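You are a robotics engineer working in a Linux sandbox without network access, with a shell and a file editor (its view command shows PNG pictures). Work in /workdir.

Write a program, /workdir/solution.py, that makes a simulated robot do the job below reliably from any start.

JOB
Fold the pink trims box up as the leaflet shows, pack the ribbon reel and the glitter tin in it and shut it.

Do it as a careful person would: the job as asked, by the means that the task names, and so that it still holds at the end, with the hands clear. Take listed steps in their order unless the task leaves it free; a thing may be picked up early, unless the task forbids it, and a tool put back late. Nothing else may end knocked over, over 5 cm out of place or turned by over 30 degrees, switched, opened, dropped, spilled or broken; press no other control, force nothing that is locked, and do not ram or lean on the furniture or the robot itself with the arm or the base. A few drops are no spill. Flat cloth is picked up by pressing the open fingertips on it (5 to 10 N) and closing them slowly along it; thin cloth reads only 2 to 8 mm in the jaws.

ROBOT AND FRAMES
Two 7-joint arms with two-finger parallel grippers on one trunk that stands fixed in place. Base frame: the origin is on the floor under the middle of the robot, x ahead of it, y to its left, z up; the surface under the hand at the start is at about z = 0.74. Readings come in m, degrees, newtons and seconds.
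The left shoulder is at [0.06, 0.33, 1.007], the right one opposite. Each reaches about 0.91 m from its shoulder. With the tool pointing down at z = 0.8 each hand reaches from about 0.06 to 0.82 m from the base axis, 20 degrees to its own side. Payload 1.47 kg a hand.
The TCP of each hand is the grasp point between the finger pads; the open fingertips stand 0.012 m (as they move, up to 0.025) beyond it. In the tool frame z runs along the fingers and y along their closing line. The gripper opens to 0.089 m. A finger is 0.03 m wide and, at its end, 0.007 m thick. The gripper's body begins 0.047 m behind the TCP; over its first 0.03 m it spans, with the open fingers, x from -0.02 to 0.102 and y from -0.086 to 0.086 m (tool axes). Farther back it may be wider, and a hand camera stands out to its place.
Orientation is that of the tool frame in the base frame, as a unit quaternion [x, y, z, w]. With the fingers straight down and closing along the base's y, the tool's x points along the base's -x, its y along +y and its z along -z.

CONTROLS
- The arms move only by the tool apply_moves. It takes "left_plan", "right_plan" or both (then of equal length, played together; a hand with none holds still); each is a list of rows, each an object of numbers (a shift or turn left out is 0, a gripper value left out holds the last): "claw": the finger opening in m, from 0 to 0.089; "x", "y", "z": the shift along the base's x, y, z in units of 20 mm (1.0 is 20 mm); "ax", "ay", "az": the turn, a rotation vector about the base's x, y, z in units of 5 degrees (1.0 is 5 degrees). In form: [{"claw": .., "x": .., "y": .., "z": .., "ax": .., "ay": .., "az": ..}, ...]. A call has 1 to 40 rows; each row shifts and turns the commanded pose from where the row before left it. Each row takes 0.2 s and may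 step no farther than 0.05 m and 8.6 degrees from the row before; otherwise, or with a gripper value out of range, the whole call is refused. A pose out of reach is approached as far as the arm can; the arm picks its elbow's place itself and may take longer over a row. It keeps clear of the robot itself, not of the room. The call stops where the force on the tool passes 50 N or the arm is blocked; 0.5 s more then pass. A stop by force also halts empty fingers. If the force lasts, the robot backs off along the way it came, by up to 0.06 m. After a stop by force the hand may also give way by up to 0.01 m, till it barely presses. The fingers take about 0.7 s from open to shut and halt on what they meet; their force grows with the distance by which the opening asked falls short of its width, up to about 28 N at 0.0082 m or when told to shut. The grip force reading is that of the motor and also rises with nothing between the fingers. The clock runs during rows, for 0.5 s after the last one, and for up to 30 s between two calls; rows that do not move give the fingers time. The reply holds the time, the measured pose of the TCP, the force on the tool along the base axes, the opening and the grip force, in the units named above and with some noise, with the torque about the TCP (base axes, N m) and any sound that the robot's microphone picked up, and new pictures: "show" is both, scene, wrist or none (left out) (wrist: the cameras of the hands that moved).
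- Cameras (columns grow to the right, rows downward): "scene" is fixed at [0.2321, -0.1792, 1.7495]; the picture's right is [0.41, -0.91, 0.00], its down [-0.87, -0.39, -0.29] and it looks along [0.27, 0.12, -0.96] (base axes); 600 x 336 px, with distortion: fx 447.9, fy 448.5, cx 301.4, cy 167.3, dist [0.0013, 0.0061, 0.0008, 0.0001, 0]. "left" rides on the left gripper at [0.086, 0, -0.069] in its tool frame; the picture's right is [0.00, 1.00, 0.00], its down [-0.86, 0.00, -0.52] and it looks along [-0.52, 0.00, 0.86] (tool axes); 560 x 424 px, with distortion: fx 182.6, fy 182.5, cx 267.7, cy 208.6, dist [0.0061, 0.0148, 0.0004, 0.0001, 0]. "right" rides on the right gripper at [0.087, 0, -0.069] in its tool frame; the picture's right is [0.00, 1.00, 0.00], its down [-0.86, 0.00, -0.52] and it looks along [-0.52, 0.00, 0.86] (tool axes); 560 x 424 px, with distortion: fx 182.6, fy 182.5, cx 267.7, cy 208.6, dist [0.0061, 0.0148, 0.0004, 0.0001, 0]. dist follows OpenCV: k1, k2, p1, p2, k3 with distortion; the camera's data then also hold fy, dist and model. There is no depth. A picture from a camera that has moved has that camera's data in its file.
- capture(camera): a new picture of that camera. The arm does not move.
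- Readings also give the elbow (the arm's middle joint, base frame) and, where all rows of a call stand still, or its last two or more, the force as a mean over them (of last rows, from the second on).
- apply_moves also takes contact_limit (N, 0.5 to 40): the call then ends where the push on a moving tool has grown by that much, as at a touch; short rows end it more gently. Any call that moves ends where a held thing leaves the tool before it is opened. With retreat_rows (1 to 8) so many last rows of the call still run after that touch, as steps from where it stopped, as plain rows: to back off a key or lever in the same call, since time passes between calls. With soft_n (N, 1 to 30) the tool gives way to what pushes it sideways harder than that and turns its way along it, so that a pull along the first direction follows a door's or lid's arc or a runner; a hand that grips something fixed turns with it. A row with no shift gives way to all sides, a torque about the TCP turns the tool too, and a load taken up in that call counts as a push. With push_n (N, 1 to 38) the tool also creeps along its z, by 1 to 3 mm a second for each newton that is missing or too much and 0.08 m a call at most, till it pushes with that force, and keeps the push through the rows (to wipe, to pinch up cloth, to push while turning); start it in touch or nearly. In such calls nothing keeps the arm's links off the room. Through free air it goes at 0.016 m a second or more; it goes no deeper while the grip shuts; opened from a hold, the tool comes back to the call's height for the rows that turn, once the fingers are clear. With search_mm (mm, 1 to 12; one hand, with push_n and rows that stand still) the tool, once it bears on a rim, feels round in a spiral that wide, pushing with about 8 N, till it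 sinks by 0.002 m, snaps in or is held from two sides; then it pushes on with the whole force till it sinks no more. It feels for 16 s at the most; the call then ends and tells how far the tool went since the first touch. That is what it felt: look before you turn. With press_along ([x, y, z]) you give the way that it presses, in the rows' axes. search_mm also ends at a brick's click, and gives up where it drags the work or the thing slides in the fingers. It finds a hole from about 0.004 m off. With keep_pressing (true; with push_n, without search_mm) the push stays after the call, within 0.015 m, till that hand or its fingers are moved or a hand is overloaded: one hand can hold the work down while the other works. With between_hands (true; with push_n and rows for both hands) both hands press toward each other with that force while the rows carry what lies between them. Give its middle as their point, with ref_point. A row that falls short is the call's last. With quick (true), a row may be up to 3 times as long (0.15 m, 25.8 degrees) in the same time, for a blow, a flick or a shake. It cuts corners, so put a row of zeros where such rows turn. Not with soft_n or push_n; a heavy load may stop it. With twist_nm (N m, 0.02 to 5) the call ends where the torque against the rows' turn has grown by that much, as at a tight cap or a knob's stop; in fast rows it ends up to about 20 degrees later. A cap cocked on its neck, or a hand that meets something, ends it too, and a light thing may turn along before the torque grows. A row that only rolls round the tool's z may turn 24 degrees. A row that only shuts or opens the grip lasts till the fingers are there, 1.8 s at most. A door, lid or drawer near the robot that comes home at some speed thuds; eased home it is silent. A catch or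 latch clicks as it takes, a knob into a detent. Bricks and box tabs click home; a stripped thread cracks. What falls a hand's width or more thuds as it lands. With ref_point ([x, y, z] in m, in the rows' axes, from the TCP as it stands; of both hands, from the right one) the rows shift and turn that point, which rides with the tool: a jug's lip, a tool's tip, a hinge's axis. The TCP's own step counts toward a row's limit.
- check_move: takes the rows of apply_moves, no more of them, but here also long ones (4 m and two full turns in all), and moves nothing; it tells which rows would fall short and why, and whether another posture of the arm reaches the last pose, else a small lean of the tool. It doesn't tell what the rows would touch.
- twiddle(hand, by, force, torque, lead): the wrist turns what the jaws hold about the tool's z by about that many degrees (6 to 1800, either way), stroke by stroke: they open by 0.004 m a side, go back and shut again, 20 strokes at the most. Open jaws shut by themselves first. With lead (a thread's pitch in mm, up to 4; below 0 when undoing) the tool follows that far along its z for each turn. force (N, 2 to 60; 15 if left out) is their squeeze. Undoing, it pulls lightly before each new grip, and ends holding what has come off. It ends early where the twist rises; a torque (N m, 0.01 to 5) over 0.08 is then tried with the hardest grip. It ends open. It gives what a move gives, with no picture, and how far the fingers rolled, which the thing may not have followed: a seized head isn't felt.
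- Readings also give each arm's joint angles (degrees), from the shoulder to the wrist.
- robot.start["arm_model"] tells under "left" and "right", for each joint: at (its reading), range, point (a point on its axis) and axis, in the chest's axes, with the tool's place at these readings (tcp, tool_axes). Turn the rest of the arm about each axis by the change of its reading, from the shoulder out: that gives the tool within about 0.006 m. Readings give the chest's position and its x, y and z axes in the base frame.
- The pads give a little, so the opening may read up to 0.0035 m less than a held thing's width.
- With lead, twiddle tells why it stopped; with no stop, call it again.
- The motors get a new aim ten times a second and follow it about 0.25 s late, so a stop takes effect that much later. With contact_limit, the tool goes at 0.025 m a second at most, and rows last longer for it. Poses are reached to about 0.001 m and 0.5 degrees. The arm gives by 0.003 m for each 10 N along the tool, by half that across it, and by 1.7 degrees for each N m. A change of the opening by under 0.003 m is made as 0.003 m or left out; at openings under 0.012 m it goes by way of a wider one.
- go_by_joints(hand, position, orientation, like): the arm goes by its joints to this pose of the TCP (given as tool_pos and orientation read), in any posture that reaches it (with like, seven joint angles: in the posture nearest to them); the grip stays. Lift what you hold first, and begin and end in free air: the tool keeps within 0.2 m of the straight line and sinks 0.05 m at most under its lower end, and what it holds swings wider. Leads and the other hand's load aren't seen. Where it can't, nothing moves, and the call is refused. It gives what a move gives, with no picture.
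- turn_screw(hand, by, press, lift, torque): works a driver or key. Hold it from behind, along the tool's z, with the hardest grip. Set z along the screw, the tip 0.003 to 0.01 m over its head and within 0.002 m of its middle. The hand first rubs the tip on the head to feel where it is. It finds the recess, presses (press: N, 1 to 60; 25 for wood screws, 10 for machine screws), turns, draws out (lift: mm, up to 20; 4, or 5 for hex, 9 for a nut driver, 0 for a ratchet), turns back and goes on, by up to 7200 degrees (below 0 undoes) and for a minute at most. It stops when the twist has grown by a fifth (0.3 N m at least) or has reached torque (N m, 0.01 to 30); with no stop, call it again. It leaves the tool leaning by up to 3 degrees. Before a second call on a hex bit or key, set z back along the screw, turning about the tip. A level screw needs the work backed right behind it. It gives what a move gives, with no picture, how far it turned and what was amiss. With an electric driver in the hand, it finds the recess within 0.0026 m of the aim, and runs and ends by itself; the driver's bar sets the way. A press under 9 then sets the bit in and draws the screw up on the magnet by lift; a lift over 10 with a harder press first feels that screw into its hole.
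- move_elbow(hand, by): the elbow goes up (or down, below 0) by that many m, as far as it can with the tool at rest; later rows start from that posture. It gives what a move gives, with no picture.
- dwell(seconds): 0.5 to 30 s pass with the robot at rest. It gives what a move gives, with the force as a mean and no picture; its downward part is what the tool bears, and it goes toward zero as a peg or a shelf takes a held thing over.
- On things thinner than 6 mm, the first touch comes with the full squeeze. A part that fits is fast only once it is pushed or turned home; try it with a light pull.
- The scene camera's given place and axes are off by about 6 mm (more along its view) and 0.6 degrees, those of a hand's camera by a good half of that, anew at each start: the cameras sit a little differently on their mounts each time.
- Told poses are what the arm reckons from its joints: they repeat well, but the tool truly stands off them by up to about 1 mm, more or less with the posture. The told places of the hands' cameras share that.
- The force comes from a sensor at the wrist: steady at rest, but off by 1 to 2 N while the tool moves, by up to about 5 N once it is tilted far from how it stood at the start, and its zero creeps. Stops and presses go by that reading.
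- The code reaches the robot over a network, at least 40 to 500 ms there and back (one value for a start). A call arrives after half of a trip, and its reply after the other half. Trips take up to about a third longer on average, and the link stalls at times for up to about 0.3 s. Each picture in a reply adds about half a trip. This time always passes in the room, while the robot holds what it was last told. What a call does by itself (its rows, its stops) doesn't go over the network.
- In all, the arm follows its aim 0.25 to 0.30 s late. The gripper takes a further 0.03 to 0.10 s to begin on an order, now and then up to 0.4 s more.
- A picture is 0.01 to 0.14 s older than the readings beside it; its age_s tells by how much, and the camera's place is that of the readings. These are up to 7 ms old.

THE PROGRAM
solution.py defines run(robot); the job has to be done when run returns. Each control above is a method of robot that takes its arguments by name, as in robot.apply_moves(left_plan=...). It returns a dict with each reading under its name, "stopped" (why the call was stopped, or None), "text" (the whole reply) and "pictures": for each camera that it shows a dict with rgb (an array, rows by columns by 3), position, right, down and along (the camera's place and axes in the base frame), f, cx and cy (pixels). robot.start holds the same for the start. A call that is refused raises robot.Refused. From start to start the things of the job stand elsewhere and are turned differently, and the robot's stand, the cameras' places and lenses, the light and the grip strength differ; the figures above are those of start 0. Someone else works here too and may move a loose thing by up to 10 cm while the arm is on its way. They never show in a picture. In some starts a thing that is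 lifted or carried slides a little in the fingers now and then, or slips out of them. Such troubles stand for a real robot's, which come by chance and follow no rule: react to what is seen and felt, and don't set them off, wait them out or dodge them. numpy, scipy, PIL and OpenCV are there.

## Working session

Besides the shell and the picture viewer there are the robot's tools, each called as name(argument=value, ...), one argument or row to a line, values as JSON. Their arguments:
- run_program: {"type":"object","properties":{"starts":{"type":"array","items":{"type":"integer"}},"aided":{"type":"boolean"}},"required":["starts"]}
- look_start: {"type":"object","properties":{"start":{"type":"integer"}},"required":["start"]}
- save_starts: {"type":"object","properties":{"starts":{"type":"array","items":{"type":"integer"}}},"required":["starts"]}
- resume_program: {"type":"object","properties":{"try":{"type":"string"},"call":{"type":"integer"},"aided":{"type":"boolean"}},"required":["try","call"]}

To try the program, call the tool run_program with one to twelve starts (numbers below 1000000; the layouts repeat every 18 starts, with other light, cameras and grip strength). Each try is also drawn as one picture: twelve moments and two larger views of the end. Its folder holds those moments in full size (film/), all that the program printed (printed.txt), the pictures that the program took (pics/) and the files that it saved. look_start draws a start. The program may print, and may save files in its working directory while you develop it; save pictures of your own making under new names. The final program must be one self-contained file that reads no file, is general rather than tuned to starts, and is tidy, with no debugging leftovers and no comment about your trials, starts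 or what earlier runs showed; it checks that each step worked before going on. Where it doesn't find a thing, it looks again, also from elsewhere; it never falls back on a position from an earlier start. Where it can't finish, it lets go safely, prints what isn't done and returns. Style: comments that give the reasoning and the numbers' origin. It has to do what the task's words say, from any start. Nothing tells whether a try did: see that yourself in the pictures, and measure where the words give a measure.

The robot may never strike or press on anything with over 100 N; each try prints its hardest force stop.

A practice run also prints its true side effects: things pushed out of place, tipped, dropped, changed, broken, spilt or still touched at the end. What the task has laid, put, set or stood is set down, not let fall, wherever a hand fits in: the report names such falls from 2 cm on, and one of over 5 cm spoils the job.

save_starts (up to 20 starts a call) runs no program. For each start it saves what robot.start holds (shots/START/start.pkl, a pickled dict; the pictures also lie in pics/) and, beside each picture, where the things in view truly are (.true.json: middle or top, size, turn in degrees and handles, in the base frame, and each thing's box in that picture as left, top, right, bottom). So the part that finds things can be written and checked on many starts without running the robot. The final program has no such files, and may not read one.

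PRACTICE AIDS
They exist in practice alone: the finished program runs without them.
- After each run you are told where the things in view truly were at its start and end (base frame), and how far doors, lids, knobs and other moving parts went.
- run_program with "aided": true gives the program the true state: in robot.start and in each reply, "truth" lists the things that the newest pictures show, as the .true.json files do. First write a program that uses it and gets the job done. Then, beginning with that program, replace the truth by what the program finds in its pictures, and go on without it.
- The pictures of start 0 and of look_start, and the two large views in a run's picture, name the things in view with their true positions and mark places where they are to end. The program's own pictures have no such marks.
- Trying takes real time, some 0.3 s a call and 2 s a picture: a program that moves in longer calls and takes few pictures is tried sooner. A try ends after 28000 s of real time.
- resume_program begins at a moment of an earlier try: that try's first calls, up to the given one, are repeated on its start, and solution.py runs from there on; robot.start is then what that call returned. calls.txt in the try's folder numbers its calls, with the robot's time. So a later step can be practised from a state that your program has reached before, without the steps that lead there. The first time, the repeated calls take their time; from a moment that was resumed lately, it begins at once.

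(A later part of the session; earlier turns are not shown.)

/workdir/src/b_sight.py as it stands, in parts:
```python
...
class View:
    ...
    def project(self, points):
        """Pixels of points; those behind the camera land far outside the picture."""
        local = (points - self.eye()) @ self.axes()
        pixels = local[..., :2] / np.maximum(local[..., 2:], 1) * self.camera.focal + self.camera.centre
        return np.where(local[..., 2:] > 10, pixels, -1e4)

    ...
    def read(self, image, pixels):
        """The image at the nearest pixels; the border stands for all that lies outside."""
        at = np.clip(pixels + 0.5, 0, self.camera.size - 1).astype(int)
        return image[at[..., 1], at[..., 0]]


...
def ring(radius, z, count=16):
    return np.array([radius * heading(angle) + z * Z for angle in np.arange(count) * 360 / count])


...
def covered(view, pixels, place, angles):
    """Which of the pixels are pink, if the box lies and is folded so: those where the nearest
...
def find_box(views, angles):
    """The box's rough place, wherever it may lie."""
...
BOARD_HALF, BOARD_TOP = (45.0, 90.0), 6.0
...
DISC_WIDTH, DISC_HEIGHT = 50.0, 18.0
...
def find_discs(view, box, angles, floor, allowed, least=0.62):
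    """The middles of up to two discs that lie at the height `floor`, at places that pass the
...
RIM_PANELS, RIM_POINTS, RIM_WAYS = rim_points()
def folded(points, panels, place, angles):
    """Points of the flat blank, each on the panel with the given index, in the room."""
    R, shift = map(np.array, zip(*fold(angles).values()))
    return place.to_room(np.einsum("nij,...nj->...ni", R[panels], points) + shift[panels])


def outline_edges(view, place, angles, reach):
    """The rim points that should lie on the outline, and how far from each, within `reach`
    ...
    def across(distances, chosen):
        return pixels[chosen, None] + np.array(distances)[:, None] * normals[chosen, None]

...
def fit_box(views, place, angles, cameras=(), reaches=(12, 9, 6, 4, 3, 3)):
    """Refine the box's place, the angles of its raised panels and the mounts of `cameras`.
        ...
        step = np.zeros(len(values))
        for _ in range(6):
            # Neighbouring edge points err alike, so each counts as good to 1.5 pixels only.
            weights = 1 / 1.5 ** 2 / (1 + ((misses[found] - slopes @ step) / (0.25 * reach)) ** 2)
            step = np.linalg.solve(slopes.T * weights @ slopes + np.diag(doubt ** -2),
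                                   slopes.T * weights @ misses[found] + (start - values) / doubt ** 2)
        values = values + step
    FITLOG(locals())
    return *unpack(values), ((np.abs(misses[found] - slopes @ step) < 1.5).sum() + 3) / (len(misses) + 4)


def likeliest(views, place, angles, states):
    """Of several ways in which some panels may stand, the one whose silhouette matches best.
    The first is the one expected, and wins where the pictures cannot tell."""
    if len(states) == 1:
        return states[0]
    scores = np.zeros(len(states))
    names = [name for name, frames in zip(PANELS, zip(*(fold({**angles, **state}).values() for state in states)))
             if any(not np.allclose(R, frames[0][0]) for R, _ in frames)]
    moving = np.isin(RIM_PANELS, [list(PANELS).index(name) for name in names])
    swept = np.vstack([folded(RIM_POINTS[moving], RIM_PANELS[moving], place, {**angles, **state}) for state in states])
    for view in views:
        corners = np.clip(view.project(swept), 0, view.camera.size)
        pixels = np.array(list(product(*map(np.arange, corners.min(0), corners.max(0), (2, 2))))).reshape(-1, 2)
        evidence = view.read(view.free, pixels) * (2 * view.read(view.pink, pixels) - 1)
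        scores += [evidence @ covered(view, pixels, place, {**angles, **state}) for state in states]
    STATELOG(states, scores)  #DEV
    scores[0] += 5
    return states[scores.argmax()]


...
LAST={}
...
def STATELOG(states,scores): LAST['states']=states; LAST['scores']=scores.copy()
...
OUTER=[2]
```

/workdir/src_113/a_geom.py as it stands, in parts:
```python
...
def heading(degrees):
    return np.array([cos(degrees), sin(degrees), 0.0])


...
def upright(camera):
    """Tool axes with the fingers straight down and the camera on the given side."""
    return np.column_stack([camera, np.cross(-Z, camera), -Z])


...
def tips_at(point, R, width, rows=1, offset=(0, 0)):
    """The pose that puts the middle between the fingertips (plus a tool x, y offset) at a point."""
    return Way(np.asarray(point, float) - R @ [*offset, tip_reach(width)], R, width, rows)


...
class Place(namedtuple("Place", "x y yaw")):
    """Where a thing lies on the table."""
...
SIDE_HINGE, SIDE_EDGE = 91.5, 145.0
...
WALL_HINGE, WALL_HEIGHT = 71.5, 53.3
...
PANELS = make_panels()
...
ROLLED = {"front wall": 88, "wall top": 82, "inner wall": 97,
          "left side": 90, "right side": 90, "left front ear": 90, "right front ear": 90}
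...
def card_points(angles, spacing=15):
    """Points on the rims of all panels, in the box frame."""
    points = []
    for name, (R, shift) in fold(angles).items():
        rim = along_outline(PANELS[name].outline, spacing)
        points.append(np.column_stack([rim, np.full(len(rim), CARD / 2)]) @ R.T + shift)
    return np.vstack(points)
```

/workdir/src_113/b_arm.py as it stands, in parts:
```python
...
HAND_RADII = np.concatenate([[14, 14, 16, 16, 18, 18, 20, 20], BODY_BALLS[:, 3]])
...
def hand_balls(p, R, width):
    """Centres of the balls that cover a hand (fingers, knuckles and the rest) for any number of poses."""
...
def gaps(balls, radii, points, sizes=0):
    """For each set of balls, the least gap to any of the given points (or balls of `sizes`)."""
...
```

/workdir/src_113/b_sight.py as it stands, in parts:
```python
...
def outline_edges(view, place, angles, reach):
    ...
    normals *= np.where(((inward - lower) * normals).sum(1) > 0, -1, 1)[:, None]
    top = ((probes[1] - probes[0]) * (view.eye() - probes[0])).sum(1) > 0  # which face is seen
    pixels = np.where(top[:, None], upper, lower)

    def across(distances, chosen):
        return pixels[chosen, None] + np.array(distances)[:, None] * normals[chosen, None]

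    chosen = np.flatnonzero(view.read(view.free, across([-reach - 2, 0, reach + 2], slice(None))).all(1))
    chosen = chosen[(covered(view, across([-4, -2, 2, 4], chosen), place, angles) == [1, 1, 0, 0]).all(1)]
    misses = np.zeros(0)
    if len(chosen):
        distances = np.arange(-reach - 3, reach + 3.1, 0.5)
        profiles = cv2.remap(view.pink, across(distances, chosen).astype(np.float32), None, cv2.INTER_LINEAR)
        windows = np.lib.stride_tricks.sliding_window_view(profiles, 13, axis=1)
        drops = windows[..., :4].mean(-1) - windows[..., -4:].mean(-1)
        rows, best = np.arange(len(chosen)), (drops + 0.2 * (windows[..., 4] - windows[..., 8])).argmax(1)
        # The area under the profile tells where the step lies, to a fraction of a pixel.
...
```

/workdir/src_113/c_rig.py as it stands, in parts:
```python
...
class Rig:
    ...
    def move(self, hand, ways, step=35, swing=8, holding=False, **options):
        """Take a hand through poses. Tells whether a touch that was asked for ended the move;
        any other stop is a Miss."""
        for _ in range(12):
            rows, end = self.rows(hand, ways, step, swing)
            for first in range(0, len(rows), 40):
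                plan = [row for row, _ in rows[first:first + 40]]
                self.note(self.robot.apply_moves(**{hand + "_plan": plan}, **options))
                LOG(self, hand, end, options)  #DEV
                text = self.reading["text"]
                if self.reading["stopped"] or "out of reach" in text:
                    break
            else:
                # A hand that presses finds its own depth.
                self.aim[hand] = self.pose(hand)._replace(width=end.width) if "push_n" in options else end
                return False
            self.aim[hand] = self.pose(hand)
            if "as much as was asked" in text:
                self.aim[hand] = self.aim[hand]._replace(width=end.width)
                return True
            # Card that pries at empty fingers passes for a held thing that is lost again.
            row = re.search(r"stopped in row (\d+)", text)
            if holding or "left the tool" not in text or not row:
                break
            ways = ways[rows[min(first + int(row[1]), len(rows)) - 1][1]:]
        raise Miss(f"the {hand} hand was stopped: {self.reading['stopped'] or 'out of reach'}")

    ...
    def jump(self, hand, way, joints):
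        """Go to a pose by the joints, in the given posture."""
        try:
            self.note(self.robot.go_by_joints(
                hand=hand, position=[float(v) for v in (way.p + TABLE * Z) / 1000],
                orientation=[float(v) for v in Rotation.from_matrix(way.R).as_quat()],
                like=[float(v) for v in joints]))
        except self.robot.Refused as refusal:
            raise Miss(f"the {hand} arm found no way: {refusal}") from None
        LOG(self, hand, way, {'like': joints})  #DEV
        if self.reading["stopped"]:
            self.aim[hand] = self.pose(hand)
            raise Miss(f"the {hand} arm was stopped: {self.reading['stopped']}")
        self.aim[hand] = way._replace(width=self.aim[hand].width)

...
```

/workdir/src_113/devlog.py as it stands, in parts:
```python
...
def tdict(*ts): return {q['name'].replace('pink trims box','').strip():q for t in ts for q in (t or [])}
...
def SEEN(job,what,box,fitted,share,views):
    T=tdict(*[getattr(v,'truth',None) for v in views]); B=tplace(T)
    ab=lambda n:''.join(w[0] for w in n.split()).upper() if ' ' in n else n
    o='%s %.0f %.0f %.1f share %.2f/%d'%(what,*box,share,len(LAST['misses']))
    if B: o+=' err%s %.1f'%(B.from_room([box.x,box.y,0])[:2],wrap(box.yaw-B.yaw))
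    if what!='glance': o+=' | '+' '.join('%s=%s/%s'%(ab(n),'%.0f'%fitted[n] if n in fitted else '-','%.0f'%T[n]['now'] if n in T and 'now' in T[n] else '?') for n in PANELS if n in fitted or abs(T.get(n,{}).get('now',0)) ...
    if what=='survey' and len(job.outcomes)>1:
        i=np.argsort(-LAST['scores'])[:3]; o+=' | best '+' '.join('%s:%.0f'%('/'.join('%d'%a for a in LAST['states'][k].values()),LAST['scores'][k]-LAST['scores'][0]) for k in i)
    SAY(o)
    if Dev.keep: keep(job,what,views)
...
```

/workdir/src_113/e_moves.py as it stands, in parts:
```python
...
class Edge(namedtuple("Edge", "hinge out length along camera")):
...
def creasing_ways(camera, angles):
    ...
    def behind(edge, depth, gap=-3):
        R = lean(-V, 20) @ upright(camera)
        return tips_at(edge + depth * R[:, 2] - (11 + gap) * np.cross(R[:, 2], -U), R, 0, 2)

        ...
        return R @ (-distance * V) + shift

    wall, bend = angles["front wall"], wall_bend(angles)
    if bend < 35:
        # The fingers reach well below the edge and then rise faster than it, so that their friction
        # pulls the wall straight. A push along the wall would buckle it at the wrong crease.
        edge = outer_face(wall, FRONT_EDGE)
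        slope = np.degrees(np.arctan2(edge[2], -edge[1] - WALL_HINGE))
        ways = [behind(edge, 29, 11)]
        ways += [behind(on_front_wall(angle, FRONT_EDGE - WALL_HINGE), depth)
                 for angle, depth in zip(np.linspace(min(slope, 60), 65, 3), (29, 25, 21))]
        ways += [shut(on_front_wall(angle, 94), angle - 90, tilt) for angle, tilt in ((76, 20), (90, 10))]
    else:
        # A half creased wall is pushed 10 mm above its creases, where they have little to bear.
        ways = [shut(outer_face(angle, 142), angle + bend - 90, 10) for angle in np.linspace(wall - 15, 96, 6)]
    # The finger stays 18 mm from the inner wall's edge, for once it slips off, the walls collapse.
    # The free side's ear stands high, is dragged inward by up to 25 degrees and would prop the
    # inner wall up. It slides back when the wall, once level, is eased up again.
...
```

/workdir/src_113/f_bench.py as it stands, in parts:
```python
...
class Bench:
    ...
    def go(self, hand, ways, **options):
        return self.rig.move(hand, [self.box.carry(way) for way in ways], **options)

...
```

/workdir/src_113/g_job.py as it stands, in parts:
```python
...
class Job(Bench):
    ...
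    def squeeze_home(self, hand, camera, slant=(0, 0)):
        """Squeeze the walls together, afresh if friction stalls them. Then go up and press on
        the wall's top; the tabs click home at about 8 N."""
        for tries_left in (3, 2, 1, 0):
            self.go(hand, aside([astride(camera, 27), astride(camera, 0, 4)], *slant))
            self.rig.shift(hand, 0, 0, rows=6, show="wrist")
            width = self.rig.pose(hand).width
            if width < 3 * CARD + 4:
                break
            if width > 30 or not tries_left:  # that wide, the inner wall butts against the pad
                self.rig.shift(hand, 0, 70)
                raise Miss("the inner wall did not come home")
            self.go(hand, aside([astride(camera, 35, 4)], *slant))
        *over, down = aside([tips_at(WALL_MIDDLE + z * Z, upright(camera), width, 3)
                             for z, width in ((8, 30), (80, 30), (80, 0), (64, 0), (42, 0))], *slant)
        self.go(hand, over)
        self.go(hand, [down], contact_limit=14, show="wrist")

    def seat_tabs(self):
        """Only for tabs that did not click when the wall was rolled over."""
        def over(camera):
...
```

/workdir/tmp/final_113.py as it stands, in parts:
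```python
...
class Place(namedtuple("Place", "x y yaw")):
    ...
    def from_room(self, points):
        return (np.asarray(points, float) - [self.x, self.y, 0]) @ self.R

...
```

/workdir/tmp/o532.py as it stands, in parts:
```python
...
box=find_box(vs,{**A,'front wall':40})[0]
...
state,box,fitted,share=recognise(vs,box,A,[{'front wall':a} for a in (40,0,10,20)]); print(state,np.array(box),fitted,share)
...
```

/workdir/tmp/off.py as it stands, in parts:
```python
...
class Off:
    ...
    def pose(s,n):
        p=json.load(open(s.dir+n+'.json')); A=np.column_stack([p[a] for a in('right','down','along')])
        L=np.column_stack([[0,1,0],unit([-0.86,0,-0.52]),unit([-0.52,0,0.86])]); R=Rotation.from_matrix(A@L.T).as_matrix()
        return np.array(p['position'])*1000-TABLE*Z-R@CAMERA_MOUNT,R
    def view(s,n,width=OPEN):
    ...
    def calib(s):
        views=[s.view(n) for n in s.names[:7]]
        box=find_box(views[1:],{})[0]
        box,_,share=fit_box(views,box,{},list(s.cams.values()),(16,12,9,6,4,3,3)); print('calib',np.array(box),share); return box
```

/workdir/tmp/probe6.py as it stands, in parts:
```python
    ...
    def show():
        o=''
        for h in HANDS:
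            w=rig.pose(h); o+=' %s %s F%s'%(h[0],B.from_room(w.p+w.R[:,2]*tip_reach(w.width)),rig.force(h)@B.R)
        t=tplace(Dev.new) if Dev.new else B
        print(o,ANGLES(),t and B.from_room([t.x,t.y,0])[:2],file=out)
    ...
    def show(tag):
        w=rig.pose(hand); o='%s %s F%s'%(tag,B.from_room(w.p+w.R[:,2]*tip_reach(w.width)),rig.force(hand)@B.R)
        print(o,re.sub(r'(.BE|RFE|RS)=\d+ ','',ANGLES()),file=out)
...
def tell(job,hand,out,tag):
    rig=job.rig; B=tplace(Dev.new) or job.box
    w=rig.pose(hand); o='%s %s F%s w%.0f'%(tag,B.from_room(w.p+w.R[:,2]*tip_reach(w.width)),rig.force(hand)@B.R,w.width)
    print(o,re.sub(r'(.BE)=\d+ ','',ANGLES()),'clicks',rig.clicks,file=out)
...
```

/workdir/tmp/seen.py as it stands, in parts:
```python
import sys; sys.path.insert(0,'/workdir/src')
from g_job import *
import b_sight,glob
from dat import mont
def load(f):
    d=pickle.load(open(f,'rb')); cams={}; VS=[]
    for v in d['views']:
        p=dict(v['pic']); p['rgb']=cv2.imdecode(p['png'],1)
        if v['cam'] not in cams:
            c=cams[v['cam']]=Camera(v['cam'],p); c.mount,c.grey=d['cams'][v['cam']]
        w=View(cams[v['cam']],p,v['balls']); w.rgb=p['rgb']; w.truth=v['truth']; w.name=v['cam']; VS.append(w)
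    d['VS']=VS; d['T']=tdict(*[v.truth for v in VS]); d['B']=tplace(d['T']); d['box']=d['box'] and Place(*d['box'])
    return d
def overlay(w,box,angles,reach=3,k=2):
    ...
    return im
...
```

```bash
cd /workdir; cat > tmp/o532c.py <<'E'
from off import *
for outer in (2,1.5,1.25,1.0):
    b_sight.OUTER[0]=outer
    o=Off('113_start532',532); box=o.calib()
    A={'left back ear':96,'right back ear':93,**ROLLED}
    for pair in(('302_scene','305_left'),('329_scene','332_left')):
        vs=[o.view(n) for n in pair]
        print(outer,fit_box(vs,Place(479.4,-121.1,180.1),A)[2],[fit_box([v],Place(479.4,-121.1,180.1),A)[2] for v in vs])
pts,pan,nor,mis=outline_edges(vs[0],*fit_box(vs,Place(479.4,-121.1,180.1),A)[:2],3)
for k in set(pan): print(list(PANELS)[k],mis[pan==k].round(1))
E
cd tmp; python o532c.py
```

```text
calib [ 508.  -191.2  199.1] 0.974485596707819
2 0.7719714964370546 [np.float64(0.9296875), np.float64(0.9438775510204082)]
2 0.7837837837837838 [np.float64(0.9457364341085271), np.float64(0.9435897435897436)]
calib [ 508.  -191.2  199.1] 0.9744645799011532
1.5 0.7878048780487805 [np.float64(0.9428571428571428), np.float64(0.9538461538461539)]
1.5 0.7566265060240964 [np.float64(0.9514563106796117), np.float64(0.9538461538461539)]
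calib [ 508.  -191.2  199.1] 0.9752679307502061
1.25 0.8226221079691517 [np.float64(0.9563106796116505), np.float64(0.9595375722543352)]
1.25 0.7747524752475248 [np.float64(0.9554455445544554), np.float64(0.9597701149425287)]
calib [ 508.  -191.2  199.1] 0.9752475247524752
1.0 0.8315217391304348 [np.float64(0.91), np.float64(0.9651162790697675)]
1.0 0.7651515151515151 [np.float64(0.9132653061224489), np.float64(0.9595375722543352)]
base [-0.7  1.5  1.6  1.8  1.9  1.9  1.6  1.8  2.   1.9  1.6  1.5  1.5  1.8  1.9  2.   1.9  1.8  1.6  1.8  1.8  1.7  1.8  1.8  1.8 -0.4]
front wall [ 0.3  1.4  1.4  1.3  1.   1.   1.   1.4  1.5  1.2  1.1  1.3  1.4  1.2  1.1  0.9  0.8  0.7  0.6  0.3  0.1 -0. ]
wall top [ 1.9  1.9  2.   1.9  1.9  1.9  1.8  1.9  2.   2.1  2.1  1.9  1.6  1.7  1.9  2.1  2.   1.8  2.   2.   1.9  1.8  1.6  1.4  0.8  0.2 -0.4]
back wall [-0.4 -0.4 -0.5 -0.5 -0.4 -0.6  0.4  0.9  0.9  0.9  0.7  0.5]
lid [ 1.4 -0.  -0.   0.9  0.9  1.9]
lid flap [-0.  -0.4 -0.4 -0.5 -0.4 -0.6 -0.5 -0.4 -0.4 -0.3 -0.4 -0.3 -0.1 -0.  -0.   0.  -0.1 -0.1 -0.1 -0.1 -0.1 -0.1 -0.1 -0.  -0.  -0.3  0.1  0.5  0.5  0.5  0.5  0.6]
right side [ 3.4 -0.1 -1.  -0.9 -0.8 -0.8 -0.8 -0.7 -0.7 -0.7 -0.7 -0.8 -0.7 -0.7 -0.7 -0.7 -0.7 -0.8 -0.7 -0.7 -0.7 -1.1]
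right lid wing [ 1.1  1.   0.5  0.2  0.1 -0.1 -0.3 -0.1 -0.4 -0.5 -0.5 -0.6 -0.5 -0.4 -0.5 -1.  -1.  -0.6 -0.9 -0.7 -0.5 -0.1]
right front ear [0.5]
left side [1.3 1.  1.  1.  1.  1.1 1.1 1.1 1.1 1.2 1.1 1.1 1.2 1.1 1.  1.1 1.1 0.9 0.3 0.6 0.9]
left lid wing [ 1.4  1.4  1.1  0.9  0.9  0.5  0.5  0.6  0.7  0.9  0.9  0.6  0.6  0.8  0.6  0.5  0.   0.1  0.  -0.   0.   0.5]
left back ear [-0.1  0.2]
left front ear [2.6 2.6 2.3 2.5]
```

```bash
cd /workdir; cp src_113/b_sight.py src/b_sight.py; python - <<'E'
p='src/b_sight.py'; s=open(p).read()
s=s.replace("across([-4, -2, 2, 4], chosen)","across([-4, -2, 1.25, 4], chosen)")
s=s.replace("""    Also tells what share of the expected outline was found.\"\"\"""","""    Also tells what share of the expected outline was found, within the 2 pixels by which the
    cameras may still disagree.\"\"\"""")
s=s.replace("slopes @ step) < 1.5).sum()","slopes @ step) < 2).sum()")
a=s.index('def likeliest'); b=s.index('#DEV\nLAST')
s=s[:a]+'''def best_guess(views, guesses):
    """Of several guesses (place, angles), the number of the one whose silhouette matches best.
    The first is the one expected, and wins where the pictures cannot tell."""
    rims = np.array([folded(RIM_POINTS, RIM_PANELS, *guess) for guess in guesses])
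    swept = rims[:, np.ptp(rims, axis=0).any(1)].reshape(-1, 3)
    scores = np.zeros(len(guesses))
    for view in views if len(swept) else []:
        corners = np.clip(view.project(swept), 0, view.camera.size)
        pixels = np.array(list(product(*map(np.arange, corners.min(0), corners.max(0), (2, 2))))).reshape(-1, 2)
        evidence = view.read(view.free, pixels) * (2 * view.read(view.pink, pixels) - 1)
        scores += [evidence @ covered(view, pixels, *guess) for guess in guesses]
    STATELOG(guesses, scores)  #DEV
    scores[0] += 5
    return scores.argmax()


def likeliest(views, place, angles, states):
    """Of several ways in which some panels may stand, the one that the pictures show."""
    return states[best_guess(views, [(place, {**angles, **state}) for state in states])]


def recognise(views, place, angles, states):
    """Which of several states the box is in, and its fit. A wrong guess at the folds pulls the
    fit aside, so guess and fit are improved in turn, and after a bad fit another state is tried.
    In the end the fits are compared, each at its own place."""
    tried, state = [], states[0]
    while len(tried) < 6 and not any(state is result[0] for result in tried):
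        place, fitted, share = fit_box(views, place, {**angles, **state})
        tried.append((state, place, fitted, share))
        states = [each for each in states if each is not state or share > 0.8]
        if states:
            state = likeliest(views, place, angles, states)
    return tried[best_guess(views, [result[1:3] for result in tried])]

'''+s[b:]
open(p,'w').write(s)
p='src/devlog.py'; s=open(p).read()
s=s.replace("if what=='survey' and len(job.outcomes)>1:","if 0:")
open(p,'w').write(s)
E
cat > tmp/rec2.py <<'E'
from seen import *
import importlib.util
sp=importlib.util.spec_from_file_location('old','/workdir/tmp/final_113.py'); old=importlib.util.module_from_spec(sp); sp.loader.exec_module(old)
rng=np.random.default_rng(2)
fs=sorted(f for f in glob.glob('/workdir/runs/*/seen/*survey*') if f[14:17]>='062'); odd=[]
if sys.argv[1]=='odd':
    for f in fs:
        d=pickle.load(open(f,'rb')); T=tdict(*[v['truth'] for v in d['views']])
        if d['outcomes'] and any(n in T and abs(T[n].get('now',a)-a)>16 for n,a in d['outcomes'][0].items()): odd.append(f)
fs=odd if sys.argv[1]=='odd' else [fs[i] for i in rng.permutation(len(fs))[:int(sys.argv[1])]]
E=[]
for f in fs:
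    d=load(f); B=d['B']; A=d['angles']
    if not B: continue
    if A.get('inner wall',0)>85: A={**A,**ROLLED}
    o=f[14:26]+' '+f[-14:-11]; row=[]
    for fn in(old.recognise,recognise):
        t=time.time(); state,box,fitted,share=fn(d['VS'],d['box'],A,d['outcomes'] or [{}]); t=time.time()-t
        e=B.from_room([box.x,box.y,0])[:2]
        ea=max([abs(fitted.get(n,0)-d['T'][n]['now']) for n in state if n in d['T']],default=0)
        row.append([np.abs(e).max(),ea,share,t]); o+=' || %s %.2f '%(e,share)+' '.join('%.0f/%.0f'%(fitted.get(n,0),d['T'].get(n,{}).get('now',-1)) for n in list(state)[:3])
    E.append(row)
    if abs(row[0][1]-row[1][1])>3 or abs(row[0][0]-row[1][0])>1 or row[1][1]>12 or row[1][2]<0.82: print(o,flush=True)
E=np.array(E); np.set_printoptions(precision=2); print(len(E),np.median(E,0),np.percentile(E[:,:,2],5,0))
E
cd tmp; (timeout 280 python rec2.py odd > r1.txt 2>&1 &  timeout 280 python rec2.py 130 > r2.txt 2>&1; wait); cat r1.txt; echo; cat r2.txt; python o532.py | grep -v rolled | cut -c1-330
```

```text
062_start10/ 255 || [0.3 1. ] 0.96 43/49 48/53 37/13 || [0.3 0.9] 0.99 43/49 47/53 36/13
063_start8/s 481 || [ 0.5 -1. ] 0.77 14/4 0/17 80/76 || [ 0.5 -1.1] 0.85 15/4 0/17 80/76
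063_start8/s 515 || [ 0.9 -0.1] 0.81 3/4 17/17 75/76 || [ 0.7 -0.9] 0.86 15/4 0/17 81/76
063_start8/s 549 || [ 0.6 -0.2] 0.81 3/4 18/18 74/76 || [ 0.3 -1.2] 0.86 16/4 0/18 81/76
063_start8/s 583 || [ 0.6 -0.1] 0.80 3/4 18/18 74/76 || [ 0.3 -0.6] 0.85 15/4 0/18 81/76
069_start223 236 || [0.5 0.8] 0.86 45/48 56/54 38/18 || [0.4 0.8] 0.96 47/48 64/54 39/18
069_start226 255 || [0.2 0.6] 0.96 41/48 51/53 36/13 || [0.2 0.6] 0.98 43/48 51/53 36/13
069_start226 290 || [-0.8  6.4] 0.57 22/-2 35/20 19/65 || [-0.8  9.5] 0.57 24/-2 32/20 17/65
069_start226 294 || [-0.9  7.7] 0.55 23/-2 34/20 18/65 || [-0.9  8.2] 0.59 23/-2 34/20 18/65
069_start226 298 || [-1.   6.7] 0.56 22/-2 35/20 19/65 || [-1.   6.9] 0.61 22/-2 35/20 19/65
069_start226 302 || [-0.8  6.9] 0.55 22/-2 35/20 19/65 || [-0.9  7.1] 0.61 22/-2 35/20 19/65
069_start226 306 || [-1.   6.6] 0.56 22/-2 35/20 19/65 || [-1.   6.6] 0.63 22/-2 35/20 19/65
072_start223 246 || [0.6 0.3] 0.92 43/49 53/30 45/66 || [0.5 0.4] 0.96 43/49 53/30 43/66
089_start308 201 || [-0.3 -0.1] 0.91 20/32 56/14 41/91 || [-0.3 -0.1] 0.94 20/32 56/14 41/91
089_start308 229 || [ 0.5 -0.1] 0.90 33/45 53/3 40/91 || [ 0.4 -0.1] 0.93 34/45 52/3 40/91
089_start308 256 || [ 0.5 -0. ] 0.90 34/46 53/3 40/91 || [ 0.5 -0. ] 0.94 36/46 53/3 40/91
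089_start308 283 || [ 0.1 -0.1] 0.93 35/47 53/-1 40/91 || [ 0.1 -0.1] 0.97 37/47 54/-1 39/91
089_start308 310 || [ 0.4 -0.3] 0.94 36/48 51/-1 40/91 || [ 0.2 -0.3] 0.97 39/48 53/-1 39/91
089_start308 336 || [-0.  -0.1] 0.93 42/51 57/2 20/91 || [-0.1 -0.1] 0.97 44/51 57/2 17/91
089_start308 359 || [-0.2 -0.1] 0.92 42/52 56/2 20/89 || [-0.2 -0.1] 0.95 44/52 56/2 17/89

062_start11/ 452 || [ 0.1 -1.3] 0.88  || [ 0.1 -0. ] 0.98 
062_start13/ 393 || [-0.6 -3.1] 0.93  || [-0.6 -1.8] 0.97 
089_start308 310 || [ 0.4 -0.3] 0.94 36/48 51/-1 40/91 || [ 0.2 -0.3] 0.97 39/48 53/-1 39/91
069_start233 058 || [-53.5  57.2] 0.08  || [-53.5  57.2] 0.09 
068_start6/s 524 || [-0.8  0.3] 0.90 85/87 86/86 90/92 || [-0.7  0.2] 0.91 84/87 87/86 90/92
089_start308 283 || [ 0.1 -0.1] 0.93 35/47 53/-1 40/91 || [ 0.1 -0.1] 0.97 37/47 54/-1 39/91
069_start221 328 || [ 1.  18.8] 0.47  || [ 1.  17.8] 0.53 
068_start6/s 544 || [ 0.2 -0.2] 0.88 86/87 88/90 90/90 || [ 0.3 -0.4] 0.93 86/87 89/90 90/90
069_start233 340 || [ -0.7 -82.3] 0.23  || [ -0.6 -86.8] 0.24 
063_start11/ 512 || [ 0.  -1.8] 0.90 82/88 95/93 90/86 || [ 0.2 -0.4] 0.95 83/88 94/93 90/86
130 [[0.83 0.29 0.95 0.13]
 [0.78 0.25 0.98 0.13]] [0.87 0.92]
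calib [ 508.  -191.2  199.1] 0.9826875515251443
{'front wall': 40} [ 481.1 -121.3  180.3] {'left side': np.float64(78.78705318494426), 'right side': np.float64(78.32263742585734), 'left front ear': np.float64(78.66575997493673), 'right front ear': np.float64(78.91775954363462), 'left back ear': np.float64(95.78632077349299), 'right back ear': np.float64(93.36612684840398), 'f
250_right tip [ 95.    0.9 129.9] z [ -0. -53. -85.] x [ -0.  85. -53.] shift [-1.2 -3.1  0. ] -0.3453055364618365 0.9787234042553191
256_left tip [ -36.3 -170.8  131.4] z [ -0.  35. -94.] x [-100.    0.    0.] shift [0.2 1.8 0. ] 0.14973138886188053 0.8773006134969326
279_right tip [ 95.6  -0.1 123.6] z [ -0. -69. -72.] x [  0. -72.  69.] shift [-1.4 -2.5  0. ] 0.031768530453007315 0.9423076923076923
285_left tip [ -33.3 -178.1  120.6] z [ -0.  34. -94.] x [-100.   -0.    0.] shift [1.1 1.9 0. ] -0.42177615647378275 0.8625
('272_scene', '275_left') {'front wall': 35, 'wall top': 0, 'inner wall': 0} [ 479.8 -121.5  180.3] {'left side': 78, 'right side': 78, 'left front ear': 77, 'right front ear': 79, 'left back ear': 96, 'right back ear': 93, 'front wall': 34} 0.941834451901566 [   0.  3006.2]
('302_scene', '305_left') {'front wall': 88, 'wall top': 82, 'inner wall': 97, 'left side': 90, 'right side': 90, 'left front ear': 90, 'right front ear': 90} [ 479.3 -121.1  180.2] {'left side': 91, 'right side': 89, 'left front ear': 90, 'right front ear': 90, 'left back ear': 96, 'right back ear': 93, 'front wall': 88, 'wall 
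('329_scene', '332_left') {'front wall': 88, 'wall top': 82, 'inner wall': 97, 'left side': 90, 'right side': 90, 'left front ear': 90, 'right front ear': 90} [ 478.9 -120.8  180.2] {'left side': 91, 'right side': 90, 'left front ear': 90, 'right front ear': 90, 'left back ear': 96, 'right back ear': 92, 'front wall': 88, 'wall 
```

```bash
cd /workdir; sed -i 's/each is not state or share > 0.8\]/each is not state or share > 0.88]/' src/b_sight.py
cat > tmp/rec3.py <<'E'
from seen import *
import importlib.util
sp=importlib.util.spec_from_file_location('old','/workdir/tmp/final_113.py'); old=importlib.util.module_from_spec(sp); sp.loader.exec_module(old)
key=sys.argv[1]
for f in sorted(f for f in glob.glob('/workdir/runs/*/seen/*survey*') if f[14:17]>='060'):
    d=pickle.load(open(f,'rb'))
    if not(d['outcomes'] and key in d['outcomes'][0]): continue
    d=load(f); B=d['B']; A=d['angles']
    if not B: continue
    if A.get('inner wall',0)>85: A={**A,**ROLLED}
    o=f[14:26]+' '+f[-14:-11]
    for fn in(old.recognise,recognise):
        state,box,fitted,share=fn(d['VS'],d['box'],A,d['outcomes'])
        o+=' || %.2f '%share+' '.join('%.0f/%.0f'%(fitted.get(n,0),d['T'].get(n,{}).get('now',-1)) for n in list(state)[:3])
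    if key=='inner wall':
        roof=fit_box(d['VS'],box,{**A,'front wall':65,'wall top':54,'inner wall':15}); rolled=fit_box(d['VS'],box,{**A,**ROLLED})
        best_guess(d['VS'],[rolled[:2],roof[:2]]); o+='  roof-rolled %.0f'%(LAST['scores'][1]-LAST['scores'][0])
    else: o+=' %s'%(LAST['scores']-LAST['scores'][0])
    print(o,flush=True)
E
cd tmp; (timeout 200 python rec3.py lid > r1.txt 2>&1 &  timeout 200 python rec3.py 'inner wall' > r2.txt 2>&1; wait); cat r1.txt; echo; cat r2.txt
```

```text
060_start12/ 440 || 0.76 50/50 52/52 74/29 || 0.75 73/50 18/52 62/29 [  0.  926.4 947.6 917.3 985.5 936.2]
060_start5/s 427 || 0.90 83/88 93/93 90/87 || 0.97 84/88 94/93 90/87 [0.]
060_start8/s 434 || 0.91 81/88 94/94 90/86 || 0.93 83/88 93/94 90/86 [0.]
060_start9/s 444 || 0.81 53/46 26/37 82/77 || 0.95 54/46 26/37 83/77 [   0. 1586.]
061_start9/s 457 || 0.87 84/88 93/94 90/86 || 0.92 84/88 93/94 90/86 [0.]
062_start0/s 421 || 0.91 86/88 92/94 90/86 || 0.95 85/88 92/94 90/86 [0.]
062_start10/ 490 || 0.91 84/88 94/95 90/85 || 0.89 84/88 93/95 70/85 [0.]
062_start11/ 498 || 0.92 82/88 95/95 90/85 || 0.96 84/88 93/95 71/85 [0.]
062_start13/ 459 || 0.93 81/88 95/94 90/86 || 0.96 81/88 95/94 90/86 [0.]
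062_start14/ 411 || 0.89 43/46 39/36 81/78 || 0.89 44/46 38/36 79/78 [   0.  3226.1]
062_start14/ 451 || 0.89 85/88 94/94 90/86 || 0.92 84/88 94/94 90/86 [0.]
062_start15/ 427 || 0.92 44/46 37/35 81/78 || 0.97 43/46 37/35 80/78 [   0.  2972.5]
062_start15/ 470 || 0.91 85/88 90/94 91/85 || 0.95 84/88 91/94 91/85 [0.]
062_start16/ 471 || 0.84 44/46 37/35 73/77 || 0.93 45/46 36/35 75/77 [   0.  2845.1]
062_start16/ 506 || 0.88 43/47 41/38 71/77 || 0.95 44/47 41/38 72/77 [   0.  2722.4]
062_start16/ 541 || 0.88 44/47 43/40 72/77 || 0.94 45/47 42/40 74/77 [   0.  2532.1]
062_start16/ 577 || 0.89 44/47 43/40 72/77 || 0.93 44/47 43/40 72/77 [   0. 2579.]
062_start2/s 415 || 0.95 85/88 93/94 90/86 || 0.91 84/88 93/94 90/86 [0.]
062_start4/s 458 || 0.91 84/88 93/94 90/85 || 0.95 84/88 93/94 90/85 [0.]
062_start6/s 430 || 0.87 43/47 37/34 72/77 || 0.91 44/47 37/34 74/77 [   0.  2221.2 2673.3]
062_start6/s 481 || 0.86 45/47 39/38 78/77 || 0.90 45/47 40/38 78/77 [   0. 2557.]
062_start6/s 516 || 0.86 46/47 41/40 78/77 || 0.92 46/47 41/40 78/77 [   0.  2465.2]

060_start1/s 266 || 0.92 89/90 80/82 99/97 || 0.98 89/90 80/82 99/97  roof-rolled -16
060_start12/ 228 || 0.92 88/90 80/83 99/96 || 0.95 88/90 80/83 99/96  roof-rolled -10
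060_start3/s 228 || 0.90 89/90 80/83 99/96 || 0.96 88/90 80/83 99/96  roof-rolled 12
060_start5/s 243 || 0.96 88/90 80/83 99/96 || 0.98 88/90 80/83 99/96  roof-rolled 9
060_start8/s 262 || 0.95 89/90 80/84 99/95 || 0.98 89/90 80/84 99/95  roof-rolled 8
060_start9/s 254 || 0.88 89/90 80/81 99/98 || 0.98 89/90 80/81 99/98  roof-rolled -2
062_start0/s 228 || 0.95 88/90 80/81 99/98 || 0.97 88/90 80/81 99/98  roof-rolled 18
062_start10/ 255 || 0.96 43/49 48/53 37/13 || 0.99 43/49 47/53 36/13  roof-rolled 1477
062_start10/ 282 || 0.90 89/90 80/83 99/96 || 0.97 89/90 80/83 99/96  roof-rolled -3
062_start11/ 288 || 0.88 89/90 80/82 99/97 || 0.98 89/90 80/82 99/97  roof-rolled 9
062_start13/ 263 || 0.95 90/90 80/82 99/97 || 0.98 89/90 80/82 99/97  roof-rolled 6
062_start14/ 240 || 0.92 88/90 80/82 99/97 || 0.99 88/90 80/82 99/97  roof-rolled 10
062_start15/ 243 || 0.84 88/90 80/82 99/97 || 0.97 89/90 80/82 99/97  roof-rolled 9
062_start16/ 273 || 0.95 89/90 80/81 99/98 || 0.98 89/90 80/81 99/98  roof-rolled 27
062_start17/ 257 || 0.92 88/90 80/82 99/97 || 0.97 88/90 80/82 99/97  roof-rolled -28
062_start2/s 224 || 0.97 89/90 80/82 99/98 || 0.99 89/90 80/82 99/98  roof-rolled 18
062_start4/s 256 || 0.96 89/90 80/82 99/97 || 0.98 89/90 80/82 99/97  roof-rolled 13
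062_start6/s 256 || 0.96 90/90 80/82 99/98 || 0.99 90/90 80/82 99/98  roof-rolled -0
062_start7/s 226 || 0.95 90/90 80/81 99/98 || 0.97 89/90 80/81 99/98  roof-rolled 16
063_start1/s 239 || 0.93 89/90 80/81 99/98 || 0.97 89/90 80/81 99/98  roof-rolled -10
063_start11/ 288 || 0.88 89/90 80/81 99/98 || 0.98 89/90 80/81 99/98  roof-rolled 33
063_start12/ 228 || 0.92 89/90 80/84 99/96 || 0.96 89/90 80/84 99/96  roof-rolled -6
063_start13/ 268 || 0.92 90/90 80/82 99/97 || 0.98 89/90 80/82 99/97  roof-rolled 8
063_start16/ 274 || 0.96 89/90 80/81 99/98 || 0.98 89/90 80/81 99/98  roof-rolled 25
063_start17/ 240 || 0.93 89/90 80/82 99/97 || 0.98 89/90 80/82 99/97  roof-rolled -28
063_start3/s 228 || 0.91 89/90 80/82 99/97 || 0.98 89/90 80/82 99/97  roof-rolled -6
063_start5/s 246 || 0.90 88/90 80/82 99/98 || 0.98 88/90 80/82 99/98  roof-rolled -24
063_start6/s 256 || 0.96 89/90 80/81 99/98 || 0.99 89/90 80/81 99/98  roof-rolled 10
063_start7/s 226 || 0.96 89/90 80/82 99/97 || 0.98 89/90 80/82 99/97  roof-rolled 17
063_start8/s 291 || 0.95 89/90 80/83 99/96 || 0.98 89/90 80/83 99/96  roof-rolled 1
063_start9/s 286 || 0.92 89/90 80/81 99/98 || 0.99 89/90 80/81 99/98  roof-rolled -2
066_start198 238 || 0.95 89/90 80/82 99/97 || 0.97 89/90 80/82 99/97  roof-rolled 51
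066_start199 244 || 0.96 88/90 80/82 99/97 || 0.99 88/90 80/82 99/97  roof-rolled 12
066_start200 225 || 0.88 88/90 80/84 99/96 || 0.98 88/90 80/84 99/96  roof-rolled 30
066_start201 226 || 0.96 89/90 80/82 99/97 || 0.99 89/90 80/82 99/97  roof-rolled 12
066_start202 258 || 0.94 89/90 80/80 99/99 || 0.99 89/90 80/80 99/99  roof-rolled 4
066_start203 244 || 0.85 89/90 80/82 99/97 || 0.93 89/90 80/82 99/97  roof-rolled -9
066_start204 246 || 0.97 88/90 80/82 99/97 || 0.99 88/90 80/82 99/97  roof-rolled 1
066_start206 255 || 0.95 88/90 80/83 99/96 || 0.97 88/90 80/83 99/96  roof-rolled -12
066_start210 223 || 0.96 89/90 80/84 99/96 || 0.98 89/90 80/84 99/96  roof-rolled 15
066_start211 257 || 0.83 89/90 80/82 99/97 || 0.97 89/90 80/82 99/97  roof-rolled -49
066_start212 242 || 0.95 89/90 80/84 99/95 || 0.96 89/90 80/84 99/95  roof-rolled -23
066_start215 240 || 0.96 89/90 80/82 99/97 || 0.98 89/90 80/82 99/97  roof-rolled 18
069_start221 272 || 0.90 88/90 82/82 97/98 || 0.92 88/90 82/82 97/98  roof-rolled 3
069_start223 236 || 0.86 45/48 56/54 38/18 || 0.96 47/48 64/54 39/18  roof-rolled 1046
069_start223 263 || 0.93 87/90 82/82 97/97 || 0.98 87/90 82/82 97/97  roof-rolled -34
069_start224 266 || 0.96 88/90 82/83 97/96 || 0.97 88/90 82/83 97/96  roof-rolled 9
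069_start225 286 || 0.89 88/90 82/82 97/97 || 0.99 88/90 82/82 97/97  roof-rolled -3
069_start226 255 || 0.96 41/48 51/53 36/13 || 0.98 43/48 51/53 36/13  roof-rolled 1237
069_start226 290 || 0.57 22/-2 35/20 19/65 || 0.57 24/-2 32/20 17/65  roof-rolled 717
069_start226 294 || 0.55 23/-2 34/20 18/65 || 0.59 23/-2 34/20 18/65  roof-rolled 673
069_start226 298 || 0.56 22/-2 35/20 19/65 || 0.61 22/-2 35/20 19/65  roof-rolled 654
069_start226 302 || 0.55 22/-2 35/20 19/65 || 0.61 22/-2 35/20 19/65  roof-rolled 661
069_start226 306 || 0.56 22/-2 35/20 19/65 || 0.63 22/-2 35/20 19/65  roof-rolled 660
069_start227 271 || 0.96 88/90 82/82 97/98 || 0.98 88/90 82/82 97/98  roof-rolled -17
069_start228 245 || 0.90 88/90 82/82 97/97 || 0.97 88/90 82/82 97/97  roof-rolled -399
069_start231 237 || 0.95 88/90 82/82 97/97 || 0.96 88/90 82/82 97/97  roof-rolled -3
069_start232 301 || 0.95 88/90 82/81 97/98 || 0.98 88/90 82/81 97/98  roof-rolled 26
069_start233 256 || 0.91 88/90 82/81 97/98 || 0.98 88/90 82/81 97/98  roof-rolled 14
070_start223 221 || 0.95 88/90 82/80 97/99 || 0.98 88/90 82/80 97/99  roof-rolled 6
071_start223 221 || 0.95 88/90 82/80 97/100 || 0.98 88/90 82/80 97/100  roof-rolled -82
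072_start223 221 || 0.93 45/48 55/50 17/18 || 0.99 45/48 55/50 16/18  roof-rolled 1253
072_start223 246 || 0.92 43/49 53/30 45/66 || 0.96 43/49 53/30 43/66  roof-rolled 1237
073_start223 221 || 0.95 88/90 82/80 97/99 || 0.98 88/90 82/80 97/99  roof-rolled -99
074_start223 248 || 0.94 88/90 82/83 97/96 || 0.97 87/90 82/83 97/96  roof-rolled 16
075_start223 247 || 0.95 87/90 82/81 97/98 || 0.98 87/90 82/81 97/98  roof-rolled 11
077_start307 236 || 0.95 88/90 82/82 97/97 || 0.97 88/90 82/82 97/97  roof-rolled 23
077_start308 222 || 0.94 88/90 82/82 97/97 || 0.98 88/90 82/82 97/97  roof-rolled 5
077_start311 265 || 0.87 88/90 82/83 97/97 || 0.92 88/90 82/83 97/97  roof-rolled 7
088_start308 228 || 0.95 88/90 82/82 97/97 || 0.98 88/90 82/82 97/97  roof-rolled 11
089_start308 201 || 0.91 20/32 56/14 41/91 || 0.94 20/32 56/14 41/91  roof-rolled 814
089_start308 229 || 0.90 33/45 53/3 40/91 || 0.93 34/45 52/3 40/91  roof-rolled 1285
089_start308 256 || 0.90 34/46 53/3 40/91 || 0.94 36/46 53/3 40/91  roof-rolled 931
089_start308 283 || 0.93 35/47 53/-1 40/91 || 0.97 37/47 54/-1 39/91  roof-rolled 992
089_start308 310 || 0.94 36/48 51/-1 40/91 || 0.97 39/48 53/-1 39/91  roof-rolled 1204
089_start308 336 || 0.93 42/51 57/2 20/91 || 0.97 44/51 57/2 17/91  roof-rolled 1259
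089_start308 359 || 0.92 42/52 56/2 20/89 || 0.95 44/52 56/2 17/89  roof-rolled 1200
097_start408 240 || 0.86 88/90 82/85 97/94 || 0.94 88/90 82/85 97/94  roof-rolled -13
097_start413 262 || 0.94 88/90 82/82 97/97 || 0.98 87/90 82/82 97/97  roof-rolled -4
```

```bash
cd /workdir; cp src_113/b_sight.py src/b_sight.py; cp src_113/devlog.py src/devlog.py; python - <<'E'
def edit(p,*pairs):
    s=open(p).read()
    for a,b in pairs:
        assert s.count(a)==1,(p,a,s.count(a)); s=s.replace(a,b)
    open(p,'w').write(s)
edit('src/b_sight.py',("across([-4, -2, 2, 4], chosen)","across([-4, -2, 1.25, 4], chosen)"),
("""    Also tells what share of the expected outline was found.\"\"\"""","""    Also tells what share of the expected outline was found, within the 2 pixels by which the
    cameras may still disagree.\"\"\""""),
("slopes @ step) < 1.5).sum()","slopes @ step) < 2).sum()"),
("share > 0.8]","share > 0.82]"))
edit('src/e_moves.py',("""        ways = [behind(edge, 29, 11)]
""","""        # They come down well outside the edge, whose angle may be misjudged by 7 degrees (8 mm).
        ways = [behind(edge, -8, 17), behind(edge, 29, 11)]
"""))
edit('src/g_job.py',("""        self.go(hand, [down], contact_limit=14, show="wrist")
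""","""        self.go(hand, [down], contact_limit=14, show="wrist")
        if self.rig.clicks >= 2:  # from above, a wall that stands like a steep roof looks much the same
            self.outcomes = [ROLLED]
"""))
E
grep -n "outside\|def stow\|self.stow" src/g_job.py; sed -n 330,470p runs/113_start534/calls.txt | tr '\n' ';' | sed 's/apply_moves/m/g; s/go_by_joints/J/g'; ls runs/113_start534/pics/*.png | tail -42 | xargs -n1 basename | tr '\n' ' '
```

```text
210:        set_down = gaps(spots[:, None], 0, self.stowed) < 20
219:    def outside(self, views):
230:            self.stowed.append(fallen[0])
232:            self.stow(name, self.box.to_room(fallen[0]), np.vstack([packed, fallen[1:]]), DISC_WIDTH + 16)
234:            spot = self.seek(name, self.outside, 1, [self.look_at(self.board, [U, -U], 260)])
236:            self.stow(name, spot, packed, DISC_WIDTH + 26)
238:    def stow(self, name, spot, others, wide):
285:        self.stowed.append(goal)
330 712.3 s m;331 713.6 s m;332 715.0 s m;333 716.3 s m;334 720.8 s m;335 731.4 s dwell;336 734.5 s m;337 736.6 s m;338 741.2 s J;339 742.6 s m;340 745.6 s J;341 745.7 s capture;342 748.9 s J;343 749.0 s capture;344 752.0 s J;345 753.5 s m;346 755.9 s J;347 756.0 s capture;348 758.7 s J;349 759.8 s m;350 762.5 s J;351 762.6 s capture;352 764.6 s m;353 767.4 s m;354 768.9 s m;355 770.7 s J;356 770.9 s capture;357 773.2 s J;358 773.3 s capture;359 777.1 s J;360 780.0 s J;361 780.1 s capture;362 783.2 s J;363 784.3 s m;364 788.1 s J;365 788.2 s capture;366 790.2 s m;367 793.2 s m;368 794.6 s m;369 797.7 s J;370 797.9 s capture;371 799.1 s m;372 801.9 s J;373 802.0 s capture;374 805.6 s J;375 806.7 s m;376 808.8 s J;377 808.9 s capture;378 811.2 s J;379 812.3 s m;380 815.0 s J;381 815.1 s capture;382 817.1 s m;383 820.0 s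 m;384 821.3 s m;385 823.1 s J;386 823.2 s capture;387 826.2 s J;388 826.3 s capture;389 829.1 s J;390 830.2 s m;391 832.3 s J;392 832.4 s capture;393 834.8 s J;394 836.7 s m;395 840.3 s J;396 840.4 s capture;397 842.5 s m;398 845.5 s m;399 846.8 s m;400 849.6 s J;401 849.7 s capture;402 850.9 s m;403 853.7 s J;404 853.9 s capture;405 857.5 s J;406 859.6 s J;407 859.7 s capture;408 862.1 s J;409 863.1 s m;410 865.1 s J;411 865.2 s capture;412 866.5 s m;413 869.3 s m;414 870.6 s m;415 872.4 s J;416 872.5 s capture;417 875.5 s J;418 875.6 s capture;419 879.3 s J;420 880.3 s m;421 882.5 s J;422 882.6 s capture;423 884.9 s J;424 886.0 s m;425 889.6 s J;426 889.7 s capture;427 891.0 s m;428 894.0 s m;429 895.2 s m;430 898.7 s J;431 898.8 s capture;432 900.0 s m;433 902.9 s J;434 903.0 s capture;435 906.4 s J;263_left.png 273_scene.png 276_left.png 280_right.png 286_left.png 305_scene.png 308_left.png 312_left.png 319_right.png 338_scene.png 341_left.png 345_left.png 355_scene.png 358_left.png 362_left.png 369_right.png 384_scene.png 386_right.png 390_left.png 394_left.png 399_scene.png 401_right.png 404_right.png 408_right.png 413_scene.png 416_right.png 420_left.png 424_left.png 429_scene.png 431_right.png 435_left.png 439_right.png 444_scene.png 447_right.png 450_left.png 454_left.png 459_scene.png 461_right.png 465_left.png 469_right.png 474_scene.png 477_right.png 
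```

```bash
cd /workdir/tmp; cat > o534.py <<'E'
from off import *
o=Off('113_start534',534); box=o.calib()
A={**ROLLED,'left back ear':93,'right back ear':93,'left lid wing':95,'right lid wing':95,'lid flap':77}
vs=[o.view('399_scene'),o.view('401_right')]
box=find_box(vs,A)[0]; box,A,share=fit_box(vs,box,A); print(np.array(box),share)
inb=lambda p:(np.abs(box.from_room(p)[:, :2]) < [SIDE_HINGE - 15, WALL_HINGE - 15]).all(1)
for n in o.names:
    if int(n[:3])>=386 and 'scene' not in n:
        v=o.view(n,76); p,R=o.pose(n); spots=find_discs(v,box,A,BOARD_TOP,lambda p:~inb(p))
        print(n,p.round(),'closing',(box.R.T@R[:,1]*100).round(),[box.from_room(s)[:2].round() for s in spots])
spots=find_discs(o.view('404_right'),box,A,BOARD_TOP,lambda p:~inb(p))
card=card_points(A,12); card=card[card[:,2]>12]
def gripping(point, R, width): return tips_at(point + 3 * Z, R, DISC_WIDTH)._replace(width=width)
source=box.from_room(spots[0]+6*Z); nb=box.from_room(spots[1]+6*Z)
for goal,others in(([-36,2,3],[]),([36,2,3],[np.array([-36,2,3])])):
  for a in range(0,180,30):
    R=upright(heading(a)); take,put=gripping(source,R,76),gripping(np.array(goal),R,64)
    d=lambda c:np.vstack([ring(r,DISC_HEIGHT)+c for r in(8,25)])
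    solid=np.vstack([card,*map(d,others)])
    print(goal,a,'take',gaps(hand_balls(*take[:3]),HAND_RADII,d(nb)).round(),'put',gaps(hand_balls(*put[:3]),HAND_RADII,solid).round(),gaps(hand_balls(*gripping(np.array(goal),upright(heading(a+180)),64)[:3]),HAND_RADII,solid).round())
E
python o534.py
```

```text
calib [ 425.9 -142.4  175.5] 0.9886914378029079
[ 428.1 -167.   180. ] 0.9728395061728395
386_right [ 421. -220.  231.] closing [ -0. 100.  -0.] []
390_left [427. 157. 192.] closing [ -0. 100.  -0.] [array([  -9., -281.]), array([ -26., -369.])]
394_left [438. 114. 126.] closing [ -0. 100.  -0.] [array([  -8., -281.]), array([ -26., -367.])]
401_right [ 423. -217.  231.] closing [ -0. 100.   0.] []
404_right [427. 156. 191.] closing [  0. 100.  -0.] [array([ -12., -311.]), array([ -25., -369.])]
408_right [442. 143. 125.] closing [ -0. 100.   0.] [array([ -12., -310.]), array([ -26., -367.])]
416_right [ 423. -218.  231.] closing [ -0. 100.  -0.] []
420_left [427. 155. 192.] closing [ -0. 100.   0.] [array([ -12., -311.]), array([ -26., -369.])]
424_left [441. 144. 126.] closing [  0. 100.   0.] [array([ -12., -310.]), array([ -26., -369.])]
431_right [ 423. -217.  231.] closing [ -0. 100.   0.] []
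435_left [427. 154. 192.] closing [ -1. 100.   0.] [array([ -12., -310.]), array([ -27., -369.])]
439_right [440. 143. 125.] closing [-50. -87.  -0.] [array([ -12., -310.]), array([ -25., -368.])]
447_right [ 424. -218.  231.] closing [ -0. 100.  -0.] []
450_left [428. 155. 192.] closing [ -0. 100.   0.] [array([ -13., -311.]), array([ -27., -370.])]
454_left [442. 143. 126.] closing [50. 87.  0.] [array([ -12., -311.]), array([ -28., -369.])]
461_right [ 424. -218.  231.] closing [  0. 100.   0.] []
465_left [427. 155. 192.] closing [ -0. 100.  -0.] [array([ -13., -311.]), array([ -27., -370.])]
469_right [442. 143. 125.] closing [50. 87.  0.] [array([ -11., -310.]), array([ -27., -368.])]
477_right [ 424. -218.  231.] closing [ -0. 100.  -0.] []
[-36, 2, 3] 0 take [-6.] put [11.] [11.]
[-36, 2, 3] 30 take [4.] put [14.] [14.]
[-36, 2, 3] 60 take [23.] put [6.] [6.]
[-36, 2, 3] 90 take [25.] put [2.] [2.]
[-36, 2, 3] 120 take [6.] put [7.] [7.]
[-36, 2, 3] 150 take [-7.] put [18.] [18.]
[36, 2, 3] 0 take [-6.] put [12.] [12.]
[36, 2, 3] 30 take [4.] put [18.] [18.]
[36, 2, 3] 60 take [23.] put [7.] [7.]
[36, 2, 3] 90 take [25.] put [-0.] [-0.]
[36, 2, 3] 120 take [6.] put [7.] [7.]
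[36, 2, 3] 150 take [-7.] put [16.] [16.]
```

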